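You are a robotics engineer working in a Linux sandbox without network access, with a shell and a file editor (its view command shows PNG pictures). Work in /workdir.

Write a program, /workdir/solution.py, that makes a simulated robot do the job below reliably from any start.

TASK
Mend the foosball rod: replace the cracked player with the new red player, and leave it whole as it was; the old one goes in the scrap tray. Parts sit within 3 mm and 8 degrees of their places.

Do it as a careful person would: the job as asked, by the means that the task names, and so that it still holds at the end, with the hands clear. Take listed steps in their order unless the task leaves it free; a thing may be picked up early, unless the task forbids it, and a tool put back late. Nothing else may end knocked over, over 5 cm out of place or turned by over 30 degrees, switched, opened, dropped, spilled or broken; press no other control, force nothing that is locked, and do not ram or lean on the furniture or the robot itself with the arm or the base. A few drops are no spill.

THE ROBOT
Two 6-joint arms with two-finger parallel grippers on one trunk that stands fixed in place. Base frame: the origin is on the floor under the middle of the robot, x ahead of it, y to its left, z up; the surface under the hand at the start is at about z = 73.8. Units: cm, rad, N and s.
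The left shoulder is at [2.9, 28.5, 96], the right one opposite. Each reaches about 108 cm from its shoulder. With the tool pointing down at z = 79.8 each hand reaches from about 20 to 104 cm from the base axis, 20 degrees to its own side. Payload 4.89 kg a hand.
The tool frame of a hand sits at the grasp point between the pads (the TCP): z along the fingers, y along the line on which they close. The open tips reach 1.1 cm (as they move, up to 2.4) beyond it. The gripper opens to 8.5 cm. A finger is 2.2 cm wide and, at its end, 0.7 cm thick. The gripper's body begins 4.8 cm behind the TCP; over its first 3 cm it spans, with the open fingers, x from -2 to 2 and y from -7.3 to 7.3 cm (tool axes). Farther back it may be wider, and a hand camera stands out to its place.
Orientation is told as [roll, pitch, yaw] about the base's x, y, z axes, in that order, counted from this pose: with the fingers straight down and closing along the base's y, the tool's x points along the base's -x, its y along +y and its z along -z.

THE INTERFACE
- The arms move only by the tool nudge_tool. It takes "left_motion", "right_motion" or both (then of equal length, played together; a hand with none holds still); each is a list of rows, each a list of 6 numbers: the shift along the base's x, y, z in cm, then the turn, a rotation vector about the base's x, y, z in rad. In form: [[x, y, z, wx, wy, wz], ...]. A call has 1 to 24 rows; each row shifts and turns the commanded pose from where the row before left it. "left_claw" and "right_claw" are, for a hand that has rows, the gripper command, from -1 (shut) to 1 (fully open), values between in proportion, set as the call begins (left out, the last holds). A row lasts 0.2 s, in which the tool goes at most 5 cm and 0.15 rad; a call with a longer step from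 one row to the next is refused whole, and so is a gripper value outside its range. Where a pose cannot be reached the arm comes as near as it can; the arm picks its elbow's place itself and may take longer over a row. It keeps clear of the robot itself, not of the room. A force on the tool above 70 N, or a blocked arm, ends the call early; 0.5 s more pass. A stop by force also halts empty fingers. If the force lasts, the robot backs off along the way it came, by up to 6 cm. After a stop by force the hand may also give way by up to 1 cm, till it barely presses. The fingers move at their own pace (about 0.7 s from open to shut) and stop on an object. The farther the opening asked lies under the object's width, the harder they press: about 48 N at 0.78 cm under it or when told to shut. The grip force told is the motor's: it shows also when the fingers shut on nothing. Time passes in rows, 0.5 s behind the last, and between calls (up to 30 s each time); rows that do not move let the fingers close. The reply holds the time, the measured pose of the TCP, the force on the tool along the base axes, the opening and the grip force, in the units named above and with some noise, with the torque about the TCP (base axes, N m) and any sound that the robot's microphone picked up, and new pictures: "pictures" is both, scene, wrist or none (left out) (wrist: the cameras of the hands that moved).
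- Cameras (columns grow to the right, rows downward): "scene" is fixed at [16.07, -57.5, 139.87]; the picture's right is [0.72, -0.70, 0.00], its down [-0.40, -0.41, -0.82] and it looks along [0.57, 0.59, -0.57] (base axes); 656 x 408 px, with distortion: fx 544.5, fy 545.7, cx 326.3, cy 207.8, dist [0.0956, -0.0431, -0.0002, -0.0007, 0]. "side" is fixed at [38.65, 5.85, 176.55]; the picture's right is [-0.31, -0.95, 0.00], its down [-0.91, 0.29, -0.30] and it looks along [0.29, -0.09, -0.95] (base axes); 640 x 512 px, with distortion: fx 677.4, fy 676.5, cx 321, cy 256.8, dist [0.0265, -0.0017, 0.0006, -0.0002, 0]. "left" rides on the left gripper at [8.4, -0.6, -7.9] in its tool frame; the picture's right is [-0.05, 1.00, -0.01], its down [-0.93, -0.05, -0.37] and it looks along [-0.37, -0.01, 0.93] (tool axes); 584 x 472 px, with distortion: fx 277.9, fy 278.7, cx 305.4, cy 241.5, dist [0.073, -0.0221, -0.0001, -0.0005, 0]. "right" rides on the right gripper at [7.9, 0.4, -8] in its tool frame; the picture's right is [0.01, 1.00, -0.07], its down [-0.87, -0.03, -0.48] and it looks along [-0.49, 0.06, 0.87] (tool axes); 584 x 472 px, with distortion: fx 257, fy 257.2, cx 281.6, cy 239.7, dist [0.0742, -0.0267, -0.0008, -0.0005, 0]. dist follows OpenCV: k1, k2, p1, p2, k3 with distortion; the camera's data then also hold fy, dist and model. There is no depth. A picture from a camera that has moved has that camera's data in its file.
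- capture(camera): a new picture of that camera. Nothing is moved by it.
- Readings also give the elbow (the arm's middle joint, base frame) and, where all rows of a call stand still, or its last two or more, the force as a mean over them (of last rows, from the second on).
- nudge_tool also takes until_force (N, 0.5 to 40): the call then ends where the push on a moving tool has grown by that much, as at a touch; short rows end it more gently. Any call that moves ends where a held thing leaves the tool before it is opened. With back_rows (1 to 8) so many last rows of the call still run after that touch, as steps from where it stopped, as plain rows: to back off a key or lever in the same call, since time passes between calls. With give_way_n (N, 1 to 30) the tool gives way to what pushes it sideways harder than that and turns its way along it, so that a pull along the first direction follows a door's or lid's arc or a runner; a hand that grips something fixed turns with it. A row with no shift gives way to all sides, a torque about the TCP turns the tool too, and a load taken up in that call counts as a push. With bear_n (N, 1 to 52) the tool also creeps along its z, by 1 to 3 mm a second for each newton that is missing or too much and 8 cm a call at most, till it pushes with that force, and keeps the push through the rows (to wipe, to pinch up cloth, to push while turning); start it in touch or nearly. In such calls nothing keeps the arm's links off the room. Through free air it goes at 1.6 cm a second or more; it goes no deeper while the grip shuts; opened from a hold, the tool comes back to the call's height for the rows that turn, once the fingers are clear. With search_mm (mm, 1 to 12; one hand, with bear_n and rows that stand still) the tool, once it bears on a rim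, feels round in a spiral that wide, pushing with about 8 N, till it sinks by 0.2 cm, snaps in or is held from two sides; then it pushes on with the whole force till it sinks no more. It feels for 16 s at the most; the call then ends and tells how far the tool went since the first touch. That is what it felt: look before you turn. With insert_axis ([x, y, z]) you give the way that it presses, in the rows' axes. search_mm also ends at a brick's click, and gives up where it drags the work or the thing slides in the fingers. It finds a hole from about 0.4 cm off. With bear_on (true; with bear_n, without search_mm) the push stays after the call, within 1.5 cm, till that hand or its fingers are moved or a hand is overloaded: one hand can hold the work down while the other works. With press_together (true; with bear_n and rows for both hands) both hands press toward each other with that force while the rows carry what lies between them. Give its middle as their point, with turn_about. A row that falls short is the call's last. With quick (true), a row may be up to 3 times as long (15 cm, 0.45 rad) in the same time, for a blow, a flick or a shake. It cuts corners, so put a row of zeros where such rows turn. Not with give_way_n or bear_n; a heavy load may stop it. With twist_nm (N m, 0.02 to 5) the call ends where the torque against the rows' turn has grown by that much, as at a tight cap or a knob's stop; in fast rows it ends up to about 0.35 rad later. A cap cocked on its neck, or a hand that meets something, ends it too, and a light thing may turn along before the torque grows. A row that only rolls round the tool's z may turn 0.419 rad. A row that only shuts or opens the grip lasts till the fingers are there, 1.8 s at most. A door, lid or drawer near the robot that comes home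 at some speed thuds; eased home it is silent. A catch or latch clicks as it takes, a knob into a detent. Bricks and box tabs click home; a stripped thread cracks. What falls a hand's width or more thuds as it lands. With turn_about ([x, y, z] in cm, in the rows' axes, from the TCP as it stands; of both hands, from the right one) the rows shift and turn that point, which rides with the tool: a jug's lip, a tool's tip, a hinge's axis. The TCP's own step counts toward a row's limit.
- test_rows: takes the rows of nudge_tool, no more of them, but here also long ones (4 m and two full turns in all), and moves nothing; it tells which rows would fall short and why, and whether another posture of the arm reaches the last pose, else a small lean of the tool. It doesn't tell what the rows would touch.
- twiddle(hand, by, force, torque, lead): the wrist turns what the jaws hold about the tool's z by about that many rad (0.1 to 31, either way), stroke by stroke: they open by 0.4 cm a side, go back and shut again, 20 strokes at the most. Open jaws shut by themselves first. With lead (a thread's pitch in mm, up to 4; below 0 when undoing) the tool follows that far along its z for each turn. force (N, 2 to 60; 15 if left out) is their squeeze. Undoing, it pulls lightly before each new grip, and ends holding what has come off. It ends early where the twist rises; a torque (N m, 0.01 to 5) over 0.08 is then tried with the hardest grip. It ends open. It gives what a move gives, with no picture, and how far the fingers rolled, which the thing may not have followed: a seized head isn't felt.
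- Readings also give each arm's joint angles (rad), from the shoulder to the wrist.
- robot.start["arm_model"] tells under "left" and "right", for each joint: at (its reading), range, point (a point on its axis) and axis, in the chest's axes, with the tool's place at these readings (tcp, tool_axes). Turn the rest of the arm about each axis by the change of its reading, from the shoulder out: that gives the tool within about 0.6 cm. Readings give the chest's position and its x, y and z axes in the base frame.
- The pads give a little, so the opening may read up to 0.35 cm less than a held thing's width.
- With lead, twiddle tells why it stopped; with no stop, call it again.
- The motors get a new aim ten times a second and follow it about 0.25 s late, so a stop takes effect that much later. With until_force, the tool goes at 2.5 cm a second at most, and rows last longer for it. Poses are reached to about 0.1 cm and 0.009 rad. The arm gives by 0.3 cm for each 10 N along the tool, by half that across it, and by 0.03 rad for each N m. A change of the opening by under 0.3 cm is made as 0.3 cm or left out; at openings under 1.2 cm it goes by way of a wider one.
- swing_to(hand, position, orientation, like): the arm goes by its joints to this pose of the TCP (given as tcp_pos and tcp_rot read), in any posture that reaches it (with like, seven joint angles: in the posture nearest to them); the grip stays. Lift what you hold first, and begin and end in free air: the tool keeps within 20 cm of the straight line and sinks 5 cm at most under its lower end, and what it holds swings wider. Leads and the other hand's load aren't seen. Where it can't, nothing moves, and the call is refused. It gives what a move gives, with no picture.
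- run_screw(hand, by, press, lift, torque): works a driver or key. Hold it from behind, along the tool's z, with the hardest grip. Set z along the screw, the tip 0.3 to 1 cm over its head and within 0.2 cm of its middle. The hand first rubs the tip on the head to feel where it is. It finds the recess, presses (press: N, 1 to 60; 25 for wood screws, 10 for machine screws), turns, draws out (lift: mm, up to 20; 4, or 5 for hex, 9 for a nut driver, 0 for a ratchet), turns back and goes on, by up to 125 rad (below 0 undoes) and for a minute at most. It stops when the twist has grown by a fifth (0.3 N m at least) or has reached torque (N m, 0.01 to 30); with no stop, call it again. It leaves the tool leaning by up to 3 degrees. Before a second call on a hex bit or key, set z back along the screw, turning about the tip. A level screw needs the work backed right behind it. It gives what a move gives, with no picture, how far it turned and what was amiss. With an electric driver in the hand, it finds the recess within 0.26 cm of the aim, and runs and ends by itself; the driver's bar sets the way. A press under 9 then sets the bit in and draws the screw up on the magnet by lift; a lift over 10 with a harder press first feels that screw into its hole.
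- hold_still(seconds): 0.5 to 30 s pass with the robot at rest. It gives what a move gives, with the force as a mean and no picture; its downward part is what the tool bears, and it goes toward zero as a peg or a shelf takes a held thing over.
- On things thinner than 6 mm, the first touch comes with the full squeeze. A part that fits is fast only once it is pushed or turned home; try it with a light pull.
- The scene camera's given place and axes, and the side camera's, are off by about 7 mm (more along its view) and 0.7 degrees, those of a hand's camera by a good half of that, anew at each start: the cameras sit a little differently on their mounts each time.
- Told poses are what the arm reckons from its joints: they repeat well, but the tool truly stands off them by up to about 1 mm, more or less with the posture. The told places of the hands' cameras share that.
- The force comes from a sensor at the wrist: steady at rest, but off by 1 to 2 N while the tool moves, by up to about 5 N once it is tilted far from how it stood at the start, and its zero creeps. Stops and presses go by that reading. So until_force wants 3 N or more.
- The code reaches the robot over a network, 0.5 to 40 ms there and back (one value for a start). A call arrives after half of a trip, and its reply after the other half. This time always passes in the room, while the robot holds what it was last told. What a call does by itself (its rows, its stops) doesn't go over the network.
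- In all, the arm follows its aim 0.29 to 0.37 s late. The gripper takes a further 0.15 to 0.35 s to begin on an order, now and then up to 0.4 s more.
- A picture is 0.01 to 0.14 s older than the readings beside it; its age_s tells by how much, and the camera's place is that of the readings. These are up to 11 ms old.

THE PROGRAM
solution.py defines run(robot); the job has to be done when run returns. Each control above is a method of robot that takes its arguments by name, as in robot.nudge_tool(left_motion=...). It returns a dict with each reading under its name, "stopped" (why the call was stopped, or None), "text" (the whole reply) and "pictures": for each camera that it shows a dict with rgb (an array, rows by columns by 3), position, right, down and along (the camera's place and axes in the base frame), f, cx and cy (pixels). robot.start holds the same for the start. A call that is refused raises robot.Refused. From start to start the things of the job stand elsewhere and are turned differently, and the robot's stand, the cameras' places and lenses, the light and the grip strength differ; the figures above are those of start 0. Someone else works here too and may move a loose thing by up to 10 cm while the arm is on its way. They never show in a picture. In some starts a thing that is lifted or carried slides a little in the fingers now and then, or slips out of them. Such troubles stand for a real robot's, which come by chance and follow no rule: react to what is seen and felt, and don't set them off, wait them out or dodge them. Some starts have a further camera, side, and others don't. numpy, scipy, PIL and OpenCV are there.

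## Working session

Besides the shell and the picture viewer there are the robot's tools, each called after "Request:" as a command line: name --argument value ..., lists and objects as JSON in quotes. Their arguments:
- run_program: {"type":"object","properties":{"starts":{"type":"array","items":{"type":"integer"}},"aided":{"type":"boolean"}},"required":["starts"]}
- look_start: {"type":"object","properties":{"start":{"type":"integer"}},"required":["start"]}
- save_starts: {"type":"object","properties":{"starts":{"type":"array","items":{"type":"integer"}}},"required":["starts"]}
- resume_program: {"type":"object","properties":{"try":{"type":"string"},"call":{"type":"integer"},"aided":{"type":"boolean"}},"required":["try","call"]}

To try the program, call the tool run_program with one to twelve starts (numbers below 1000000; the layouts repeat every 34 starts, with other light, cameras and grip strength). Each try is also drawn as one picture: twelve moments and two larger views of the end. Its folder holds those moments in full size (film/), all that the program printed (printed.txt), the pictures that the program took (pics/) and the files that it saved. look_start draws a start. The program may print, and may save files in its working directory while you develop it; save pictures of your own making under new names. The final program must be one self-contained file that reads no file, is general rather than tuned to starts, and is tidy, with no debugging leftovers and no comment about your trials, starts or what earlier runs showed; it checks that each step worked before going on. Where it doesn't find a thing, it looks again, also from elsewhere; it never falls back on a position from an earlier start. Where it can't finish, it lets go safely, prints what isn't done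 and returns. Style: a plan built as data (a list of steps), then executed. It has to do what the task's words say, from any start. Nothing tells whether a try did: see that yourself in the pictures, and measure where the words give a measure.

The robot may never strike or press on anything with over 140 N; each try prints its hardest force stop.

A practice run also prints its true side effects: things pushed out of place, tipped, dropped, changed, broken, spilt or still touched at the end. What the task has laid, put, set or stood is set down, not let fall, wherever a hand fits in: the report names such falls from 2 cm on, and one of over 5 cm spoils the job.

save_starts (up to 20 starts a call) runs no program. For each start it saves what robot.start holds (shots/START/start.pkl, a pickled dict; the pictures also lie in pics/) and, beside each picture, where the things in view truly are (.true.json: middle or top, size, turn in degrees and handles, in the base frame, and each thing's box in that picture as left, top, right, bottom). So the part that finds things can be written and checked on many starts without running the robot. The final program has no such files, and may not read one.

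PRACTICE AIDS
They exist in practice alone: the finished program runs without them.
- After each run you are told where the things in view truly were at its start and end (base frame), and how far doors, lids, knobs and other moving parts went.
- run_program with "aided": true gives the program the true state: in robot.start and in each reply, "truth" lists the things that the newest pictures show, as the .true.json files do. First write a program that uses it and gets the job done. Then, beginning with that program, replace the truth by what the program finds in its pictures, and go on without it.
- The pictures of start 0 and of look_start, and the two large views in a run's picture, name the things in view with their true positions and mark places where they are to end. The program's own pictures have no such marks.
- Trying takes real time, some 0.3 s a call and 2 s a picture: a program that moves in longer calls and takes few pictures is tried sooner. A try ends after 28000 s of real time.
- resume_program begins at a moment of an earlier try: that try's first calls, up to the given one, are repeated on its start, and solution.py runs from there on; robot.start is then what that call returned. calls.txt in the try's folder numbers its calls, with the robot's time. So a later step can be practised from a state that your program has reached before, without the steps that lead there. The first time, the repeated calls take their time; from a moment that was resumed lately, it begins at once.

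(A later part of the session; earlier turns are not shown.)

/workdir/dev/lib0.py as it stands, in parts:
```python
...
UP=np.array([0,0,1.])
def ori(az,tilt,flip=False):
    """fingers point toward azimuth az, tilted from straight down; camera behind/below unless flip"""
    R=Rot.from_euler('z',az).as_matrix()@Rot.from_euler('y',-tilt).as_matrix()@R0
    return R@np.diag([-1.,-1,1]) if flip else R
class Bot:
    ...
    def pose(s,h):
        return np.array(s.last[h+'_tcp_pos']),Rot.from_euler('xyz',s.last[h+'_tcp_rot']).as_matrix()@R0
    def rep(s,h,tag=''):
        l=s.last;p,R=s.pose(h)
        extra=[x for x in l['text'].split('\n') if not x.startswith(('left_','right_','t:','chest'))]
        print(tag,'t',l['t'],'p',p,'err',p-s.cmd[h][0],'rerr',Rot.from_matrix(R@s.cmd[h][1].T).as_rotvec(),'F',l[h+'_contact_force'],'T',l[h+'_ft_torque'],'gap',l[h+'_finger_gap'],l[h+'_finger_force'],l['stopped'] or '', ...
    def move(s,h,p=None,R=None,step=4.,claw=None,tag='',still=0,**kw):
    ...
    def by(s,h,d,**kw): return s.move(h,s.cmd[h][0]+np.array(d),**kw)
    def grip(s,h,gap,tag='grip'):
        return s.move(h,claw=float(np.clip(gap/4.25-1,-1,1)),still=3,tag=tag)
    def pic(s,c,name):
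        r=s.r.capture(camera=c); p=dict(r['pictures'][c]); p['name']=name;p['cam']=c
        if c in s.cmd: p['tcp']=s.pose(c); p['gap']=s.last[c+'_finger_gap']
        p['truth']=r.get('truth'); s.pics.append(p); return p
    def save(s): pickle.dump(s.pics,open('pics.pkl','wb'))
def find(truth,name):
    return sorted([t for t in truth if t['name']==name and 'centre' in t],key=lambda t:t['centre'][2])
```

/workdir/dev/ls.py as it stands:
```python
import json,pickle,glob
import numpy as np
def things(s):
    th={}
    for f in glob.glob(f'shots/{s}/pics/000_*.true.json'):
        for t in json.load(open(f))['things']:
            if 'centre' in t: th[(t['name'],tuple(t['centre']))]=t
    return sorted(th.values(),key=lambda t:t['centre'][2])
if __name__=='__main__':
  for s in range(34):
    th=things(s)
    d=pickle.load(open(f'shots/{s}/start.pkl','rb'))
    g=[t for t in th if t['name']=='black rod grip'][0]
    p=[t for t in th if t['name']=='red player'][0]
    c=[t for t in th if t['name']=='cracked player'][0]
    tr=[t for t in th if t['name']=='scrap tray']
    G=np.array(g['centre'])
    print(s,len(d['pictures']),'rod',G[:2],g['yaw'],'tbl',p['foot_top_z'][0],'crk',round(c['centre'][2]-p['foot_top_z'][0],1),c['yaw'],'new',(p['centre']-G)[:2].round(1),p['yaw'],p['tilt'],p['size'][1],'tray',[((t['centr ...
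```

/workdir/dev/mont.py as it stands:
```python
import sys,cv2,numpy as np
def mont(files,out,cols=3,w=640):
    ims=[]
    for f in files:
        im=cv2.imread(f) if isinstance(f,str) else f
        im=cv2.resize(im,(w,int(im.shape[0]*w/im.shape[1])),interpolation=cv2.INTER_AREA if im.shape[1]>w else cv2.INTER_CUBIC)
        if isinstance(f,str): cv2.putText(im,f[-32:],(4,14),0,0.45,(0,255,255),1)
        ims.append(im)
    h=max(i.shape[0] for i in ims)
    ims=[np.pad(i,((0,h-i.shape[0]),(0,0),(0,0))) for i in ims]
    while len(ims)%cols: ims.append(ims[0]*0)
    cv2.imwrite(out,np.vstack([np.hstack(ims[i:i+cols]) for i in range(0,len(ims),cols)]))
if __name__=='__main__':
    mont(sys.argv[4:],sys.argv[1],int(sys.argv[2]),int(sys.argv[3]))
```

Request:
run_program --starts '[0]' --aided true

```text
start 0: the program ran to its end; ended at 62 s after 49 calls; force stops 0; side effects: rod grip is still touched; picture: runs/003_start0/film.png
truly, at the start (base frame, cm): rubber bumper middle [69.5, -5.9, 78.1], turned -97.0 degrees; red player middle [69.4, -7.2, 79.9], turned -97.0 degrees; white spacer middle [69.5, -5.9, 82.7], turned -97.0 degrees; red player middle [57.9, -18.8, 74.8], turned -166.0 degrees; white spacer middle [69.5, -5.9, 88.3], turned -97.0 degrees; red player middle [69.4, -7.2, 91.1], turned -97.0 degrees; rubber bumper middle [69.5, -5.9, 93.0], turned -97.0 degrees; black rod grip middle [69.5, -5.9, 98.9], turned -97.0 degrees; cracked player middle [69.4, -7.2, 85.5], turned -97.0 degrees; scrap tray top [75.3, 17.8, 74.2], turned -108.0 degrees; scrap tray middle [75.3, 17.8, 75.2], turned -108.0 degrees
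truly, at the end (base frame, cm): rubber bumper middle [69.5, -5.9, 78.1], turned -97.0 degrees; red player middle [69.4, -7.2, 79.9], turned -97.0 degrees; white spacer middle [69.5, -5.9, 82.7], turned -97.0 degrees; red player middle [57.9, -18.8, 74.8], turned -166.0 degrees; white spacer middle [69.5, -5.9, 88.3], turned -97.0 degrees; red player middle [69.4, -7.2, 91.1], turned -97.0 degrees; rubber bumper middle [69.5, -5.9, 93.0], turned -97.0 degrees; black rod grip middle [59.5, -30.9, 109.9], turned -97.0 degrees; cracked player middle [69.4, -7.2, 85.5], turned -97.0 degrees; scrap tray top [75.3, 17.8, 74.2], turned -108.0 degrees; foosball leaflet middle [85.3, -20.9, 87.0], turned -99.0 degrees; scrap tray middle [75.3, 17.8, 75.2], turned -108.0 degrees; red bumper cap middle [60.2, -47.5, 74.8], turned -62.0 degrees; kicker ring middle [73.3, -50.8, 76.4], turned -80.0 degrees
 40.8 p [ 69.52  -5.91 105.09] err [ 0.02 -0.01 -0.01] rerr [0.    0.    0.001] F [-0.1, 0.3, -1.1] T [-0.05, 0.0, 0.0] gap 2.54 47.4  ["right joints allow a turn about the tool's z of: [4.189, -1.92]"]
pull t 42.3 p [ 69.52  -5.94 106.03] err [ 0.02 -0.04 -0.07] rerr [0.    0.    0.001] F [0.1, -0.3, -1.0] T [0.06, 0.03, 0.01] gap 2.54 47.7  ["right joints allow a turn about the tool's z of: [4.189, -1.92]"]
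pull t 43.7 p [ 69.5   -5.93 107.07] err [ 0.   -0.03 -0.03] rerr [0.    0.    0.001] F [-0.1, 0.1, -1.0] T [-0.01, -0.01, 0.0] gap 2.54 47.8  ["right joints allow a turn about the tool's z of: [4.189, -1.92]"]
pull t 45.1 p [ 69.52  -5.92 108.05] err [ 0.02 -0.02 -0.05] rerr [0.    0.    0.001] F [0.4, 0.2, -0.7] T [-0.02, 0.06, 0.0] gap 2.54 48.0  ["right joints allow a turn about the tool's z of: [4.189, -1.92]"]
pull t 46.6 p [ 69.52  -5.94 109.06] err [ 0.02 -0.04 -0.04] rerr [0.    0.    0.001] F [0.1, 0.0, -0.9] T [0.0, 0.01, 0.0] gap 2.54 47.5  ["right joints allow a turn about the tool's z of: [4.189, -1.92]"]
off t 47.4 p [ 69.48  -5.87 112.09] err [-0.02  0.03 -0.01] rerr [0.    0.    0.001] F [0.1, 0.3, -0.8] T [-0.04, 0.02, -0.01] gap 2.54 47.5  ["right joints allow a turn about the tool's z of: [4.189, -1.92]"]
away t 49.5 p [ 59.4  -30.95 112.07] err [-0.1  -0.05 -0.03] rerr [0.    0.    0.001] F [0.1, 0.5, -0.5] T [-0.08, 0.02, -0.01] gap 2.54 47.8  ["right joints allow a turn about the tool's z of: [4.538, -1.571]"]
look t 52.1 p [ 63.46   0.14 105.82] err [-0.04  0.04  0.02] rerr [ 0.002 -0.001 -0.006] F [-1.6, -1.3, 0.5] T [0.14, -0.2, 0.14] gap 8.5 0.1  ["left joints allow a turn about the tool's z of: [2.618, -3.316]"]
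look t 53.4 p [ 68.54  -4.91 100.78] err [ 0.04 -0.01 -0.02] rerr [ 0.001 -0.001 -0.002] F [-1.1, -1.5, 0.8] T [0.17, -0.1, 0.14] gap 8.5 0.0  ["left joints allow a turn about the tool's z of: [2.618, -3.316]"]
look t 56.3 p [ 73.49  -9.88 101.83] err [-0.01  0.02  0.03] rerr [ 0.001  0.004 -0.003] F [0.2, 0.0, 0.0] T [-0.02, 0.03, 0.0] gap 8.5 0.0  ["left joints allow a turn about the tool's z of: [2.618, -3.316]"]
look t 60.4 p [64.55 -5.87 87.77] err [ 0.05  0.03 -0.03] rerr [0.001 0.003 0.001] F [-0.7, -1.6, 2.7] T [0.14, 0.2, 0.18] gap 8.5 0.0  ["left joints allow a turn about the tool's z of: [3.491, -2.443]"]
look t 61.7 p [63.54 -5.86 79.8 ] err [0.04 0.04 0.  ] rerr [0.002 0.    0.003] F [-1.1, -1.2, 1.2] T [0.14, -0.01, 0.15] gap 8.5 0.0  ["left joints allow a turn about the tool's z of: [3.491, -2.443]"]
```

```bash
cd /workdir; ls runs/003_start0 runs/003_start0/*/; sed 's/\[".*//' runs/003_start0/printed.txt | head -24; head -5 runs/003_start0/calls.txt
```

```text
runs/003_start0:
calls.txt
film
film.png
pics
pics.pkl
printed.txt
solution.py

runs/003_start0/film/:
00_0s.png
01_6s.png
02_13s.png
03_18s.png
04_24s.png
05_31s.png
06_42s.png
07_47s.png
08_47s.png
09_53s.png
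10_59s.png
11_62s.png

runs/003_start0/pics/:
000_left.json
000_left.png
000_right.json
000_right.png
000_scene.json
000_scene.png
000_side.json
000_side.png
003_right.json
003_right.png
006_right.json
006_right.png
008_right.json
008_right.png
012_right.json
012_right.png
020_right.json
020_right.png
022_right.json
022_right.png
024_right.json
024_right.png
044_scene.json
044_scene.png
047_left.json
047_left.png
050_left.json
050_left.png
053_left.json
053_left.png
057_left.json
057_left.png
059_left.json
059_left.png
/workdir/runs/003_start0 ['.link', 'solution.py', 'printed.txt', 'pics']
left away t 1.9 p [ 45.05  35.05 111.95] err [ 0.05  0.05 -0.05] rerr [-0.003 -0.002 -0.   ] F [-0.7, 0.1, -0.6] T [-0.02, -0.08, -0.01] gap 8.5 0.0  
over t 4.1 p [ 61.95 -18.78  94.79] err [ 0.05  0.02 -0.01] rerr [0. 0. 0.] F [0.0, -0.6, 0.0] T [0.09, 0.02, 0.0] gap 8.5 0.1  
near t 5.6 p [ 61.95 -18.85  78.75] err [ 0.05 -0.05 -0.05] rerr [0. 0. 0.] F [-0.1, 0.0, -0.1] T [0.01, -0.02, 0.01] gap 8.5 0.0  
near t 8.3 p [ 56.93 -19.78  79.81] err [0.03 0.02 0.01] rerr [ 0.001 -0.002 -0.002] F [0.0, -0.7, -1.0] T [-0.01, -0.04, 0.02] gap 8.5 0.2  
shut t 12.8 p [ 57.93 -26.77  80.84] err [0.03 0.03 0.04] rerr [ 0.     0.002 -0.002] F [0.0, 0.1, -0.3] T [-0.01, 0.0, 0.01] gap 0.0 28.3  
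touch t 16.9 p [ 58.  -26.8  76.2] err [0.1 0.  1.4] rerr [ 0.     0.002 -0.002] F [0.0, 0.1, 0.4] T [0.02, 0.01, 0.03] gap 0.0 28.2 stopped in row 18 (right hand): the force on the tool changed by as much as was asked; the commanded pose now lies on the row's line, as far along as the tool got 
still t 18.3 p [ 58.  -26.8  76.2] err [0. 0. 0.] rerr [0. 0. 0.] F [0.1, -0.1, -0.1] T [0.02, 0.04, 0.02] gap 0.0 28.2  
up1 t 19.1 p [ 57.99 -26.8   77.15] err [-0.01  0.   -0.05] rerr [0. 0. 0.] F [-0.4, 0.2, -0.3] T [-0.04, -0.07, 0.0] gap 0.0 28.4  
up t 21.5 p [ 57.85 -26.78 113.21] err [-0.15  0.02  0.01] rerr [ 0.002 -0.004 -0.   ] F [0.0, -0.3, -0.2] T [0.03, -0.01, 0.01] gap 8.5 0.0  
above t 24.4 p [ 69.43  -5.87 109.73] err [-0.07  0.03 -0.07] rerr [0.    0.002 0.001] F [-0.1, -0.4, -0.2] T [0.06, -0.02, 0.02] gap 8.5 0.1  
down t 26.0 p [ 69.46  -5.94 101.08] err [-0.04 -0.04 -0.02] rerr [0.    0.    0.001] F [-0.3, -0.1, -0.3] T [0.01, -0.01, 0.01] gap 5.11 0.0  
grip t 28.1 p [ 69.51  -5.94 101.1 ] err [ 0.01 -0.04  0.  ] rerr [-0.    -0.002  0.001] F [2.4, -0.3, 0.3] T [0.03, -0.06, 0.01] gap 2.54 48.2  
pull t 29.4 p [ 69.53  -5.91 101.1 ] err [ 0.03 -0.01 -0.25] rerr [0.    0.    0.001] F [0.1, -0.2, -5.7] T [0.03, -0.06, 0.02] gap 2.54 47.7  
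pull t 30.6 p [ 69.58  -5.93 101.65] err [ 0.08 -0.03  0.05] rerr [ 0.002 -0.     0.001] F [0.2, 0.1, -1.1] T [-0.02, 0.02, 0.0] gap 2.54 48.0  
pull t 31.8 p [ 69.5   -5.87 101.82] err [ 0.    0.03 -0.03] rerr [0.    0.    0.001] F [1.0, -0.4, -0.6] T [-0.03, -0.06, 0.0] gap 2.54 47.0  
pull t 33.1 p [ 69.49  -5.93 102.07] err [-0.01 -0.03 -0.03] rerr [ 0.002 -0.     0.001] F [0.3, 0.0, -1.0] T [0.01, 0.02, 0.01] gap 2.54 48.4  
pull t 34.3 p [ 69.51  -5.91 102.26] err [ 0.01 -0.01 -0.09] rerr [0.    0.    0.001] F [0.4, 0.2, -0.9] T [-0.02, 0.07, -0.01] gap 2.54 47.6  
pull t 35.5 p [ 69.51  -5.92 102.56] err [ 0.01 -0.02 -0.04] rerr [0.    0.    0.001] F [-0.3, 0.3, -1.0] T [-0.05, -0.04, 0.0] gap 2.54 48.0  
pull t 36.8 p [ 69.51  -5.92 102.86] err [ 0.01 -0.02  0.01] rerr [0.    0.    0.001] F [-0.1, 0.6, -0.7] T [-0.09, 0.0, -0.01] gap 2.54 47.6  
pull t 38.0 p [ 69.51  -5.93 103.03] err [ 0.01 -0.03 -0.07] rerr [0.    0.    0.001] F [0.1, 0.1, -0.9] T [-0.01, 0.04, 0.0] gap 2.54 47.9  
pull t 39.4 p [ 69.51  -5.93 104.07] err [ 0.01 -0.03 -0.03] rerr [0.    0.    0.001] F [0.1, 0.3, -1.1] T [-0.05, 0.03, 0.0] gap 2.54 48.5  
pull t 40.8 p [ 69.52  -5.91 105.09] err [ 0.02 -0.01 -0.01] rerr [0.    0.    0.001] F [-0.1, 0.3, -1.1] T [-0.05, 0.0, 0.0] gap 2.54 47.4  
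pull t 42.3 p [ 69.52  -5.94 106.03] err [ 0.02 -0.04 -0.07] rerr [0.    0.    0.001] F [0.1, -0.3, -1.0] T [0.06, 0.03, 0.01] gap 2.54 47.7  
1 1.9 s nudge_tool
2 4.1 s nudge_tool
3 4.2 s capture
4 5.6 s nudge_tool
5 5.6 s capture
```

```bash
cd /workdir; python3 dev/mont.py v/m1.jpg 3 640 $(ls runs/003_start0/pics/*.png | grep -v 000_ | grep -v scene)
```

```text
(no output)
```

View /workdir/v/m1.jpg

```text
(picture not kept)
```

```bash
cd /workdir; cat > dev/cam.py <<'E'
import numpy as np,cv2,pickle
np.set_printoptions(precision=3,suppress=True,linewidth=200)
def proj(p,X):
    X=np.asarray(X,float); R=np.array([p['right'],p['down'],p['along']])
    c=(X-p['position'])@R.T; x=c[...,0]/c[...,2]; y=c[...,1]/c[...,2]
    k1,k2,p1,p2,k3=p['dist']; r=x*x+y*y; s=1+k1*r+k2*r*r+k3*r**3
    return np.stack([p['f']*(x*s+2*p1*x*y+p2*(r+2*x*x))+p['cx'],p['fy']*(y*s+p1*(r+2*y*y)+2*p2*x*y)+p['cy']],-1)
def ortho(p,c,u,v,w,h,res):
    a,b=np.meshgrid(np.arange(-w/2,w/2,res),np.arange(h/2,-h/2,-res))
    m=proj(p,np.array(c)+a[...,None]*np.array(u)+b[...,None]*np.array(v)).astype(np.float32)
    im=cv2.remap(p['rgb'][...,::-1].copy(),m[...,0],m[...,1],cv2.INTER_CUBIC)
    for k in np.arange(-int(w/2),int(w/2)+1):
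        for l in np.arange(-int(h/2),int(h/2)+1):
            cv2.drawMarker(im,(int(round((k+w/2)/res)),int(round((h/2-l)/res))),(255,255,0) if k or l else (0,255,0),0,7,1)
    return im
E
python3 - <<'E'
import sys; sys.path.insert(0,'dev')
from cam import *
P={p['name']:p for p in pickle.load(open('runs/003_start0/pics.pkl','rb'))}
a=np.radians(-166);u=np.array([np.cos(a),np.sin(a),0]);v=np.cross([0,0,1],u)
a=np.radians(-97);U=np.array([np.cos(a),np.sin(a),0]);V=np.cross([0,0,1],U)
A=ortho(P['new4'],[57.9,-18.8,75.8],u,v,10,5,.0125)
B=ortho(P['newside'],np.array([57.9,-18.8,74.8])-v*.8,u,[0,0,1],10,5,.0125)
C=ortho(P['rod3'],[69.5,-5.9,98.2],U,V,10,5,.0125)
D=ortho(P['rod4'],np.array([69.5,-5.9,85.5])-V*.8+U,U,[0,0,1],10,5,.0125)
E=ortho(P['rod2'],np.array([69.5,-5.9,95.5]),[0,0,1],[.7,.7,0],10,5,.0125)
F=ortho(P['around'],np.array([69.5,-5.9,98.5]),[0,0,1],V,10,5,.0125)
cv2.imwrite('v/a.jpg',np.vstack([np.hstack([A,B]),np.hstack([C,D]),np.hstack([E,F])]))
E
```

```text
(no output)
```

View /workdir/v/a.jpg

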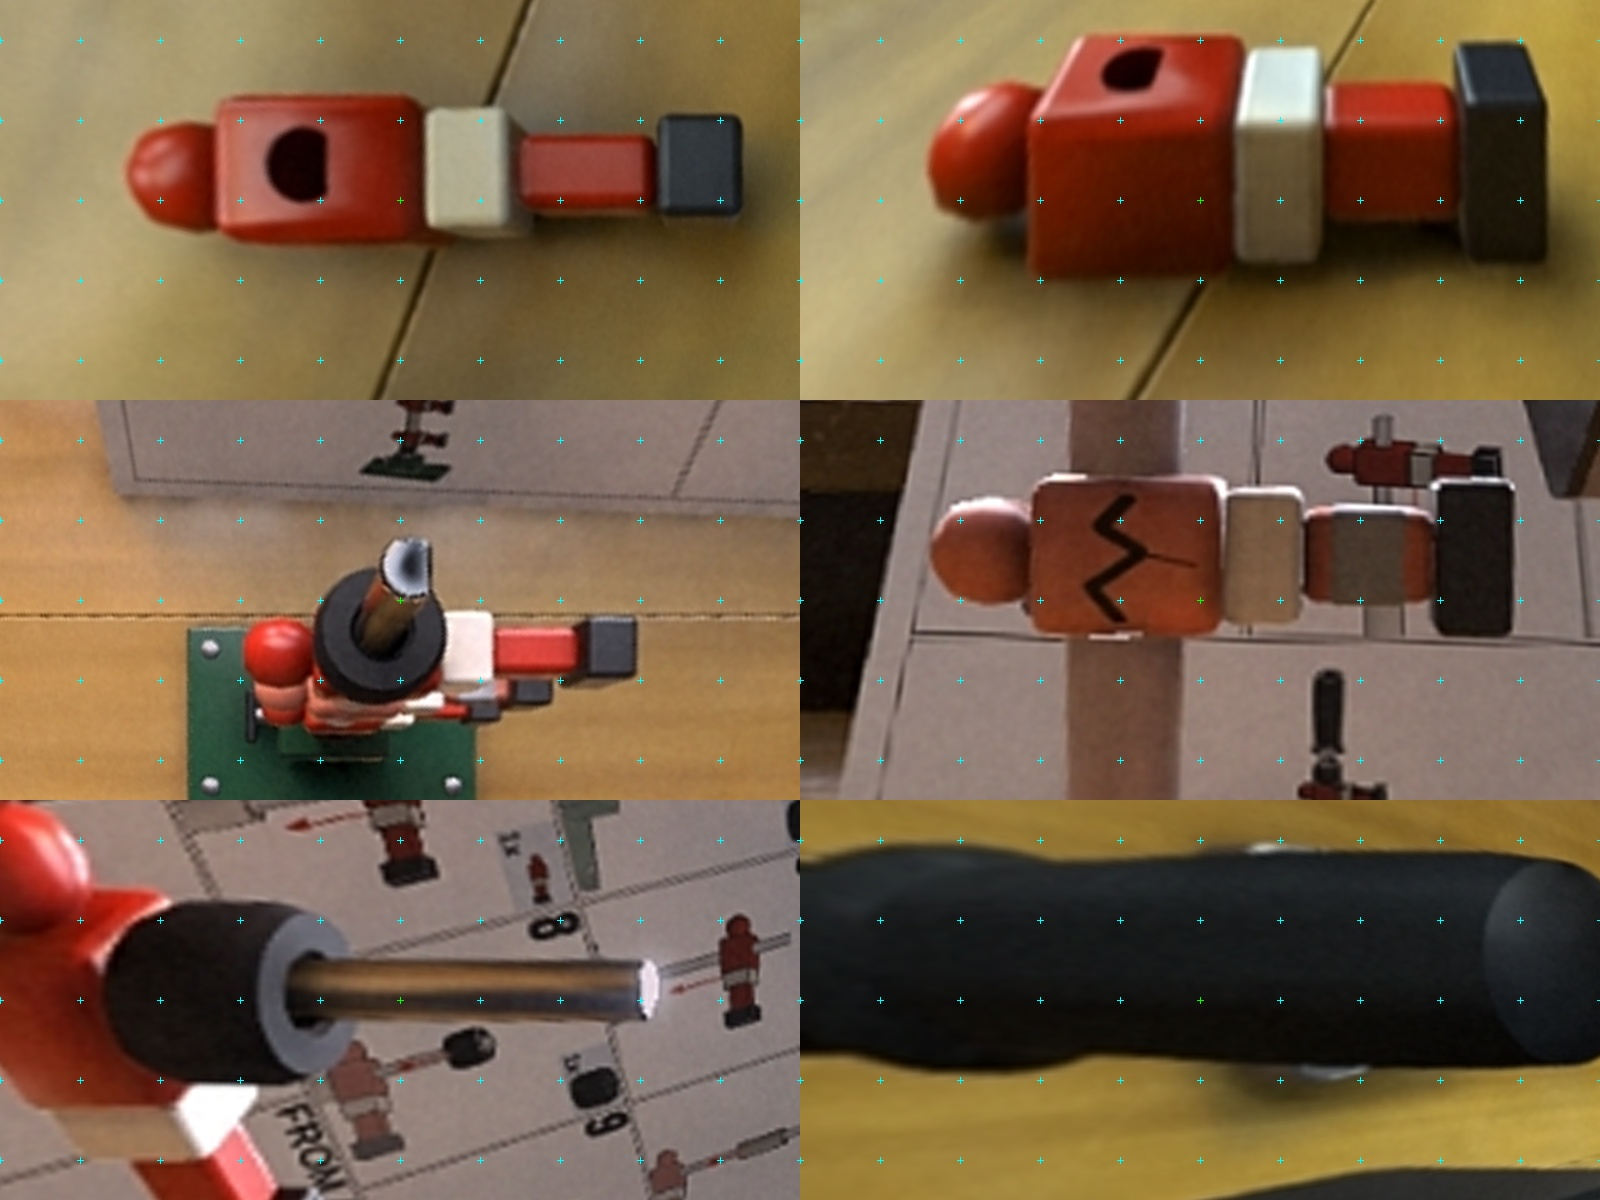

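```bash
cd /workdir; cat > dev/ik.py <<'E'
import sys; sys.path.insert(0,'dev')
from lib0 import *
from ls import things
def fk(m,q):
    p=np.array(m['tcp']);R=np.array(m['tool_axes']).T
    for i in range(6,-1,-1):
        ax=np.array(m['axis'][i]); 
        if not ax.any(): continue
        T=Rot.from_rotvec(ax/np.linalg.norm(ax)*(q[i]-m['at'][i])).as_matrix(); c=np.array(m['point'][i])
        p=c+T@(p-c);R=T@R
    return p+[0,0,96],R
def ik(h,p,R):
    s=1 if h=='right' else -1
    M=np.array([1,s,1.]); z=R[:,2]*M; x=R[:,0]*M
    W=p*M-24.2*z-np.array([6,-42,96.])
    r=np.hypot(*W[:2]); pan=np.arctan2(W[1],W[0])-np.arcsin(13.4/r)
    f=np.array([np.cos(pan),np.sin(pan),0]); n=np.cross(UP,f)
    a=np.cross(z,n); sn=np.linalg.norm(a); a/=sn
    w2=np.arctan2(sn,z@n)
    K=W-10*a; u,v=K@f,K[2]; d=np.hypot(u,v)
    c=(d*d-42.5**2-39.2**2)/(2*42.5*39.2)
    if abs(c)>1: return None,d
    el=np.arccos(c); sh=np.arctan2(u,v)-np.arctan2(39.2*np.sin(el),42.5+39.2*c)
    w1=sh+el+np.arctan2(a[2],a@f)
    w3=np.arctan2(np.cross(-a,x)@z,-a@x)
    return np.array([pan,sh,0,el,w1,w2,w3]),d
if __name__=='__main__':
    d=pickle.load(open('shots/0/start.pkl','rb'))
    for h in('left','right'):
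        m=d['arm_model'][h]
        q=np.array(m['at'])+np.array([.3,.2,0,-.3,.4,-.5,.7])
        print(q,ik(h,*fk(m,q)))
    for s in range(34):
        th=things(s); g=find(th,'black rod grip')[0]; z0=g['foot_top_z'][0]-21.4; rod=np.array([*g['centre'][:2],z0]); yaw=np.radians(g['yaw'])
        o=[]
        for h,az in(('right',yaw+np.pi),('left',yaw)):
            for tilt,flip in((0,0),(30,0),(45,0),(60,1)):
                r=[ik(h,rod+[0,0,k],ori(az,np.radians(tilt),flip)) for k in(12,30)]
                o.append('%3d'%max(x[1] for x in r)+(' %4.1f %4.1f'%tuple(r[1][0][5:]) if r[1][0] is not None else ' '*10))
            o.append('#')
        print('%2d'%s,'%3d %3d'%tuple(rod[:2]),' |'.join(o))
E
python3 dev/ik.py
```

```text
[0.523 0.35  0.    1.176 2.026 1.071 0.923] (array([0.523, 0.35 , 0.   , 1.176, 2.026, 1.071, 0.923]), np.float64(68.01306294165316))
[0.276 0.126 0.    1.214 1.842 1.07  0.676] (array([0.276, 0.126, 0.   , 1.214, 1.842, 1.07 , 0.676]), np.float64(67.12857306161263))
 0  69  -5  69  1.6 -1.1 | 61  1.1 -1.2 | 57  0.8 -1.3 | 54  0.5  1.9 |# | 75  1.6 -1.2 | 68  1.1 -1.3 | 65  0.8 -1.4 | 63  0.5  1.7 |#
 1  67 -13  64  1.6 -1.3 | 59  1.0 -1.5 | 56  0.8 -1.6 | 55  0.5  1.4 |# | 78  1.6 -1.0 | 69  1.1 -1.1 | 65  0.9 -1.1 | 62  0.6  2.2 |#
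 2  76  -8  74  1.6 -1.2 | 67  1.1 -1.4 | 64  0.8 -1.4 | 61  0.5  1.7 |# | 82           | 75  1.1 -1.3 | 71  0.8 -1.3 | 69  0.5  1.9 |#
 3  74  25  91           | 81           | 77  0.9 -0.9 | 74  0.7  2.4 |# | 67  1.6 -1.6 | 66  1.1 -1.8 | 65  0.8 -1.9 | 65  0.6  1.0 |#
 4  65   6  73  1.6 -1.3 | 67  1.1 -1.4 | 64  0.8 -1.4 | 61  0.5  1.6 |# | 66  1.6 -1.0 | 57  1.1 -1.2 | 53  0.8 -1.2 | 49  0.6  2.0 |#
 5  68 -33  60  1.6 -1.6 | 58  1.1 -1.8 | 58  0.8 -2.0 | 58  0.6  0.9 |# | 92           | 83           | 79  0.9 -0.9 | 76  0.7  2.4 |#
 6  76  -9  73  1.6 -1.4 | 68  1.0 -1.5 | 66  0.8 -1.6 | 65  0.5  1.4 |# | 82           | 74  1.1 -1.1 | 70  0.8 -1.1 | 67  0.6  2.1 |#
 7  72 -17  68  1.6 -1.6 | 66  1.1 -1.8 | 65  0.8 -1.9 | 65  0.6  1.0 |# | 84           | 74  1.2 -0.9 | 69  0.9 -0.8 | 66  0.7  2.4 |#
 8  68  19  83           | 73  1.1 -0.9 | 68  0.9 -0.9 | 65  0.7  2.4 |# | 63  1.6 -1.5 | 60  1.1 -1.7 | 59  0.8 -1.9 | 59  0.6  1.1 |#
 9  73 -37  64  1.6 -1.7 | 64  1.1 -1.9 | 64  0.9 -2.1 | 65  0.7  0.8 |# | 98           | 88           | 84           | 81  0.8  2.5 |#
10  72 -14  68  1.6 -1.1 | 60  1.1 -1.3 | 56  0.8 -1.3 | 53  0.5  1.8 |# | 82           | 76  1.1 -1.4 | 73  0.8 -1.4 | 71  0.5  1.7 |#
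11  82 -20  75  1.6 -1.6 | 73  1.1 -1.8 | 73  0.8 -1.9 | 73  0.6  1.0 |# | 93           | 84           | 80  0.9 -0.9 | 77  0.7  2.4 |#
12  83 -20  76  1.6 -0.8 | 65  1.2 -0.8 | 60  1.0 -0.8 | 57  0.7  2.5 |# | 94           | 94           | 94           | 95           |#
13  73  -3  74  1.6 -1.3 | 69  1.0 -1.5 | 66  0.8 -1.6 | 64  0.5  1.5 |# | 77  1.6 -1.0 | 69  1.1 -1.1 | 65  0.8 -1.1 | 62  0.6  2.1 |#
14  73 -20  67  1.6 -1.6 | 66  1.1 -1.8 | 66  0.8 -2.0 | 66  0.6  0.9 |# | 87           | 76  1.2 -0.8 | 72  1.0 -0.8 | 69  0.8  2.5 |#
15  71 -23  64  1.6 -1.7 | 63  1.1 -1.9 | 63  0.8 -2.0 | 64  0.6  0.9 |# | 87           | 76  1.2 -0.8 | 71  1.0 -0.7 | 68  0.8  2.5 |#
16  80 -17  74  1.6 -1.5 | 71  1.1 -1.7 | 70  0.8 -1.8 | 69  0.6  1.2 |# | 89           | 80  1.1 -1.0 | 76  0.9 -1.0 | 74  0.7  2.3 |#
17  70  12  80  1.6 -1.1 | 72  1.1 -1.1 | 68  0.8 -1.1 | 65  0.6  2.1 |# | 68  1.6 -1.3 | 62  1.0 -1.5 | 59  0.8 -1.5 | 57  0.5  1.5 |#
18  83  18  93           | 91           | 91           | 91           |# | 76  1.6 -0.9 | 66  1.1 -1.0 | 62  0.9 -0.9 | 59  0.7  2.3 |#
19  71 -15  68  1.6 -1.6 | 66  1.1 -1.8 | 66  0.8 -2.0 | 66  0.6  1.0 |# | 82           | 71  1.2 -0.8 | 67  1.0 -0.8 | 63  0.8  2.5 |#
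20  69 -37  60  1.6 -1.6 | 58  1.1 -1.8 | 57  0.8 -1.9 | 57  0.6  1.0 |# | 96           | 87           | 83           | 81  0.7  2.3 |#
21  78  20  90           | 81  1.1 -1.0 | 77  0.9 -0.9 | 74  0.7  2.4 |# | 71  1.6 -1.6 | 69  1.1 -1.7 | 68  0.8 -1.9 | 68  0.6  1.1 |#
22  86 -12  81           | 77  1.0 -1.6 | 75  0.8 -1.6 | 74  0.5  1.4 |# | 92           | 84           | 81  0.8 -1.1 | 78  0.6  2.1 |#
23  69 -29  62  1.6 -1.7 | 61  1.1 -1.9 | 61  0.9 -2.1 | 62  0.7  0.8 |# | 90           | 79  1.2 -0.8 | 75  1.0 -0.7 | 72  0.8  2.5 |#
24  71  27  90           | 81  1.1 -1.0 | 77  0.9 -1.0 | 74  0.6  2.2 |# | 64  1.6 -1.5 | 60  1.0 -1.7 | 59  0.8 -1.8 | 58  0.6  1.1 |#
25  70  31  92           | 81           | 77  1.0 -0.8 | 74  0.8  2.5 |# | 62  1.6 -1.7 | 61  1.1 -1.9 | 61  0.9 -2.1 | 62  0.7  0.8 |#
26  67 -18  62  1.6 -1.5 | 59  1.0 -1.7 | 57  0.8 -1.8 | 56  0.6  1.1 |# | 81  1.6 -0.9 | 71  1.1 -0.9 | 66  0.9 -0.9 | 63  0.7  2.4 |#
27  79  -4  78  1.6 -1.0 | 69  1.1 -1.1 | 65  0.8 -1.1 | 62  0.6  2.1 |# | 82           | 78  1.0 -1.6 | 76  0.8 -1.6 | 74  0.5  1.4 |#
28  76 -20  70  1.6 -1.4 | 65  1.0 -1.6 | 63  0.8 -1.7 | 62  0.5  1.3 |# | 89           | 80  1.1 -1.1 | 77  0.8 -1.1 | 74  0.6  2.1 |#
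29  64 -17  61  1.6 -1.4 | 56  1.0 -1.5 | 53  0.8 -1.7 | 51  0.5  1.3 |# | 79  1.6 -1.0 | 70  1.1 -1.0 | 65  0.9 -1.0 | 62  0.6  2.2 |#
30  69  -6  69  1.6 -1.1 | 61  1.1 -1.3 | 57  0.8 -1.3 | 54  0.5  1.8 |# | 75  1.6 -1.2 | 68  1.1 -1.3 | 65  0.8 -1.4 | 62  0.5  1.8 |#
31  81 -14  76  1.6 -1.6 | 75  1.1 -1.8 | 74  0.8 -2.0 | 75  0.6  1.0 |# | 89           | 79  1.2 -0.9 | 74  0.9 -0.8 | 71  0.7  2.5 |#
32  79 -13  74  1.6 -1.4 | 69  1.0 -1.5 | 67  0.8 -1.6 | 65  0.5  1.4 |# | 86           | 78  1.1 -1.1 | 74  0.8 -1.1 | 72  0.6  2.1 |#
33  75  13  84           | 75  1.1 -1.0 | 70  0.9 -0.9 | 67  0.7  2.3 |# | 71  1.6 -1.5 | 68  1.0 -1.7 | 67  0.8 -1.8 | 66  0.6  1.2 |#
```

View /workdir/runs/003_start0/film.png

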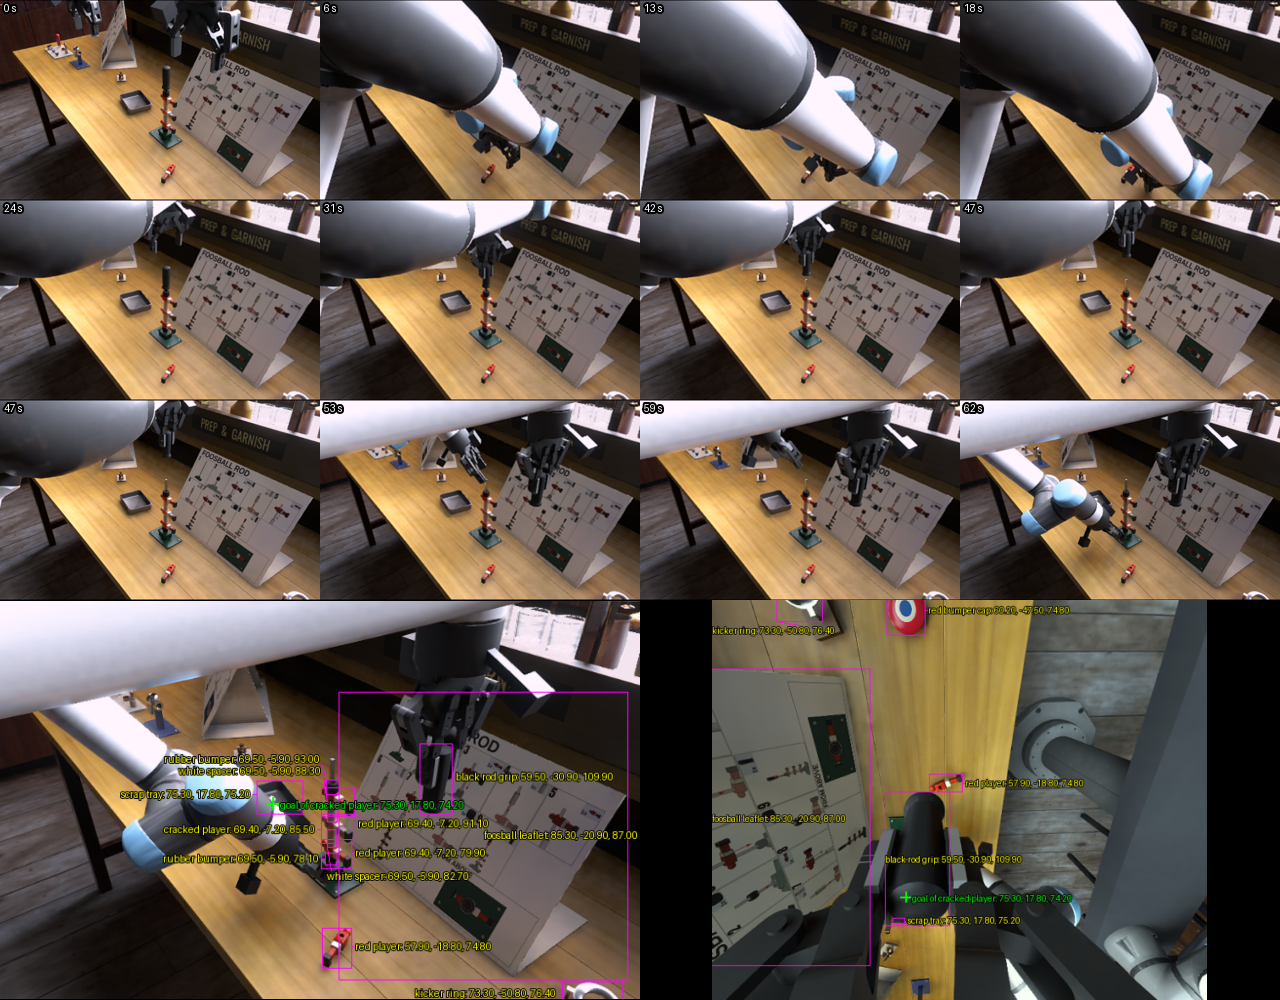

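```bash
cd /workdir; sed -i "s/if not x.startswith(('left_','right_','t:','chest'))/if not x.startswith(('left','right','t:','chest'))/" dev/lib0.py; cat > dev/e2.py <<'E'
def run(robot):
    b=Bot(robot); T=robot.start['truth']; h='right'
    g=find(T,'black rod grip')[0]; new=find(T,'red player')[0]
    z0=new['foot_top_z'][0]; rod=np.array([*g['centre'][:2],z0]); yaw=np.radians(g['yaw'])
    U=np.array([np.cos(yaw),np.sin(yaw),0]);V=np.cross(UP,U)
    R=ori(yaw+np.pi,np.radians(27)); z=R[:,2]
    try:
        b.move('left',[45,35,112])
        # name, foot height, grasp height over foot, pad offset, park
        for name,foot,gh,off,park in(('grip',21.4,5.5,.8,(5,-16)),('bumper',18.35,1.0,1.9,(0,-16)),('player',16.35,1.1,1.9,(0,-10)),('spacer',12.75,2.0,1.2,(-8,-10))):
            o=UP*gh-z*off
            b.move(h,rod+UP*38-z*5,R,claw=0.1)
            b.move(h,rod+UP*foot+o+U*6+UP*4); b.pic(h,name+'_pre')
            b.move(h,rod+UP*foot+o,step=1.5,still=2,tag=name+' at')
            b.grip(h,0); b.pic(h,name+'_held')
            b.move(h,rod+UP*25.6+o,step=1,still=2,tag='off'); b.pic(h,name+'_off')
            for d in(U*.1,V*.15,-U*.2,-V*.3):
                b.move(h,rod+UP*25.6+o+d,still=2)
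                r=b.move(h,rod+UP*23.5+o+d,step=.25,until_force=4,tag='try %.2f'%np.linalg.norm(d))
                if r['stopped']:
                    b.move(h,still=2,bear_n=8,search_mm=5,insert_axis=[0,0,-1],tag='  search'); print('   foot at',b.pose(h)[0]-o-rod)
                b.move(h,np.r_[b.cmd[h][0][:2],(rod+UP*25.6+o)[2]],step=1)
            b.move(h,rod+UP*25.6+o); b.pic(h,name+'_off2')
            pk=rod+U*park[0]+V*park[1]
            b.move(h,rod+UP*28+o); b.move(h,pk+UP*28+o); b.move(h,pk+UP*1+o,still=2)
            b.move(h,pk+UP*-.5+o,step=.2,until_force=3,tag='down')
            b.grip(h,4.6); b.pic(h,name+'_put'); b.by(h,-z*5); b.pic(h,name+'_put2'); b.by(h,UP*30)
    finally: b.save()
E
cat dev/lib0.py dev/e2.py > solution.py
```

```text
(no output)
```

Request:
run_program --starts '[0]' --aided true

```text
start 0: the program ran to its end; ended at 328 s after 139 calls; force stops 0; side effects: none; picture: runs/004_start0/film.png
truly, at the start (base frame, cm): rubber bumper middle [69.5, -5.9, 78.1], turned -97.0 degrees; red player middle [69.4, -7.2, 79.9], turned -97.0 degrees; white spacer middle [69.5, -5.9, 82.7], turned -97.0 degrees; red player middle [57.9, -18.8, 74.8], turned -166.0 degrees; white spacer middle [69.5, -5.9, 88.3], turned -97.0 degrees; red player middle [69.4, -7.2, 91.1], turned -97.0 degrees; rubber bumper middle [69.5, -5.9, 93.0], turned -97.0 degrees; black rod grip middle [69.5, -5.9, 98.9], turned -97.0 degrees; cracked player middle [69.4, -7.2, 85.5], turned -97.0 degrees; scrap tray top [75.3, 17.8, 74.2], turned -108.0 degrees; scrap tray middle [75.3, 17.8, 75.2], turned -108.0 degrees
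truly, at the end (base frame, cm): rubber bumper middle [69.5, -5.9, 78.1], turned -97.0 degrees; red player middle [69.4, -7.2, 79.9], turned -97.0 degrees; white spacer middle [69.5, -5.9, 82.8], turned -97.0 degrees; red player middle [57.9, -18.8, 74.8], turned -166.0 degrees; white spacer middle [62.9, 2.9, 74.5], turned -110.0 degrees; red player middle [59.4, -5.9, 74.8], turned -98.0 degrees; rubber bumper middle [53.6, -3.9, 74.7], turned -98.0 degrees; black rod grip middle [53.1, -9.0, 77.5], turned -98.0 degrees; cracked player middle [69.4, -7.2, 85.5], turned -97.0 degrees; scrap tray top [75.3, 17.8, 74.2], turned -108.0 degrees
.51 92.98] err [-0.03  0.03 -8.  ] rerr [ 0.002  0.002 -0.001] F [-1.8, 3.8, 1.5] T [-0.1, 0.09, 0.03] gap 1.48 47.9  
   foot at [ 0.076 -0.069 16.111]
try 0.20 t 284.6 p [ 69.49  -6.28 101.01] err [ 0.032 -0.038  0.641] rerr [-0.004 -0.001  0.001] F [0.1, 1.1, 0.4] T [-0.17, 0.05, 0.02] gap 1.48 47.8 stopped in row 9 (right hand): the force on the tool changed by as much as was asked; the commanded pose now lies on the row's line, as far along as the tool got ["stopped in row 9 (right hand): the force on the tool changed by as much as was asked; the commanded pose now lies on the row's line, as far along as the tool got"]
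  search t 297.2 p [69.49 -6.37 93.01] err [ 0.   -0.09 -8.  ] rerr [ 0.002 -0.     0.   ] F [-2.9, -1.4, 2.0] T [-0.19, -0.01, 0.0] gap 1.48 48.1  
   foot at [ 0.056  0.071 16.141]
try 0.30 t 303.1 p [ 69.26  -6.4  101.15] err [0.124 0.004 0.781] rerr [-0.002 -0.002 -0.001] F [0.4, 1.1, 1.3] T [-0.24, 0.02, 0.0] gap 1.48 47.7 stopped in row 8 (right hand): the force on the tool changed by as much as was asked; the commanded pose now lies on the row's line, as far along as the tool got ["stopped in row 8 (right hand): the force on the tool changed by as much as was asked; the commanded pose now lies on the row's line, as far along as the tool got"]
  search t 313.0 p [69.44 -6.39 93.19] err [ 0.18  0.01 -7.96] rerr [-0.001 -0.004 -0.009] F [-0.5, 1.3, 1.1] T [-0.23, -0.03, -0.03] gap 1.48 47.9  ['the right tool went since the first touch: [0.24, -0.02, -7.96]']
   foot at [ 0.006  0.051 16.321]
 t 321.2 p [60.7   2.76 80.06] err [0.217 0.042 2.191] rerr [ 0.018 -0.019  0.001] F [-1.5, 0.7, 8.1] T [-0.17, 0.05, -0.01] gap 0.0 37.8 stopped in row 9 (right hand): the held thing left the tool; the commanded pose is now the measured one ['heard: thud', 'stopped in row 9 (right hand): the held thing left the tool; the commanded pose is now the measured one']
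down t 322.4 p [60.74  2.76 80.08] err [0.257 0.042 3.711] rerr [0.    0.001 0.001] F [-0.5, 0.9, 4.7] T [-0.19, 0.07, 0.0] gap 0.0 38.4 stopped in row 3 (right hand): the force on the tool changed by as much as was asked; the commanded pose now lies on the row's line, as far along as the tool got ["stopped in row 3 (right hand): the force on the tool changed by as much as was asked; the commanded pose now lies on the row's line, as far along as the tool got"]
grip t 324.4 p [60.72  2.77 80.05] err [-0.02  0.01 -0.03] rerr [0. 0. 0.] F [0.1, 1.3, 1.0] T [-0.2, 0.04, -0.01] gap 4.6 0.0
```

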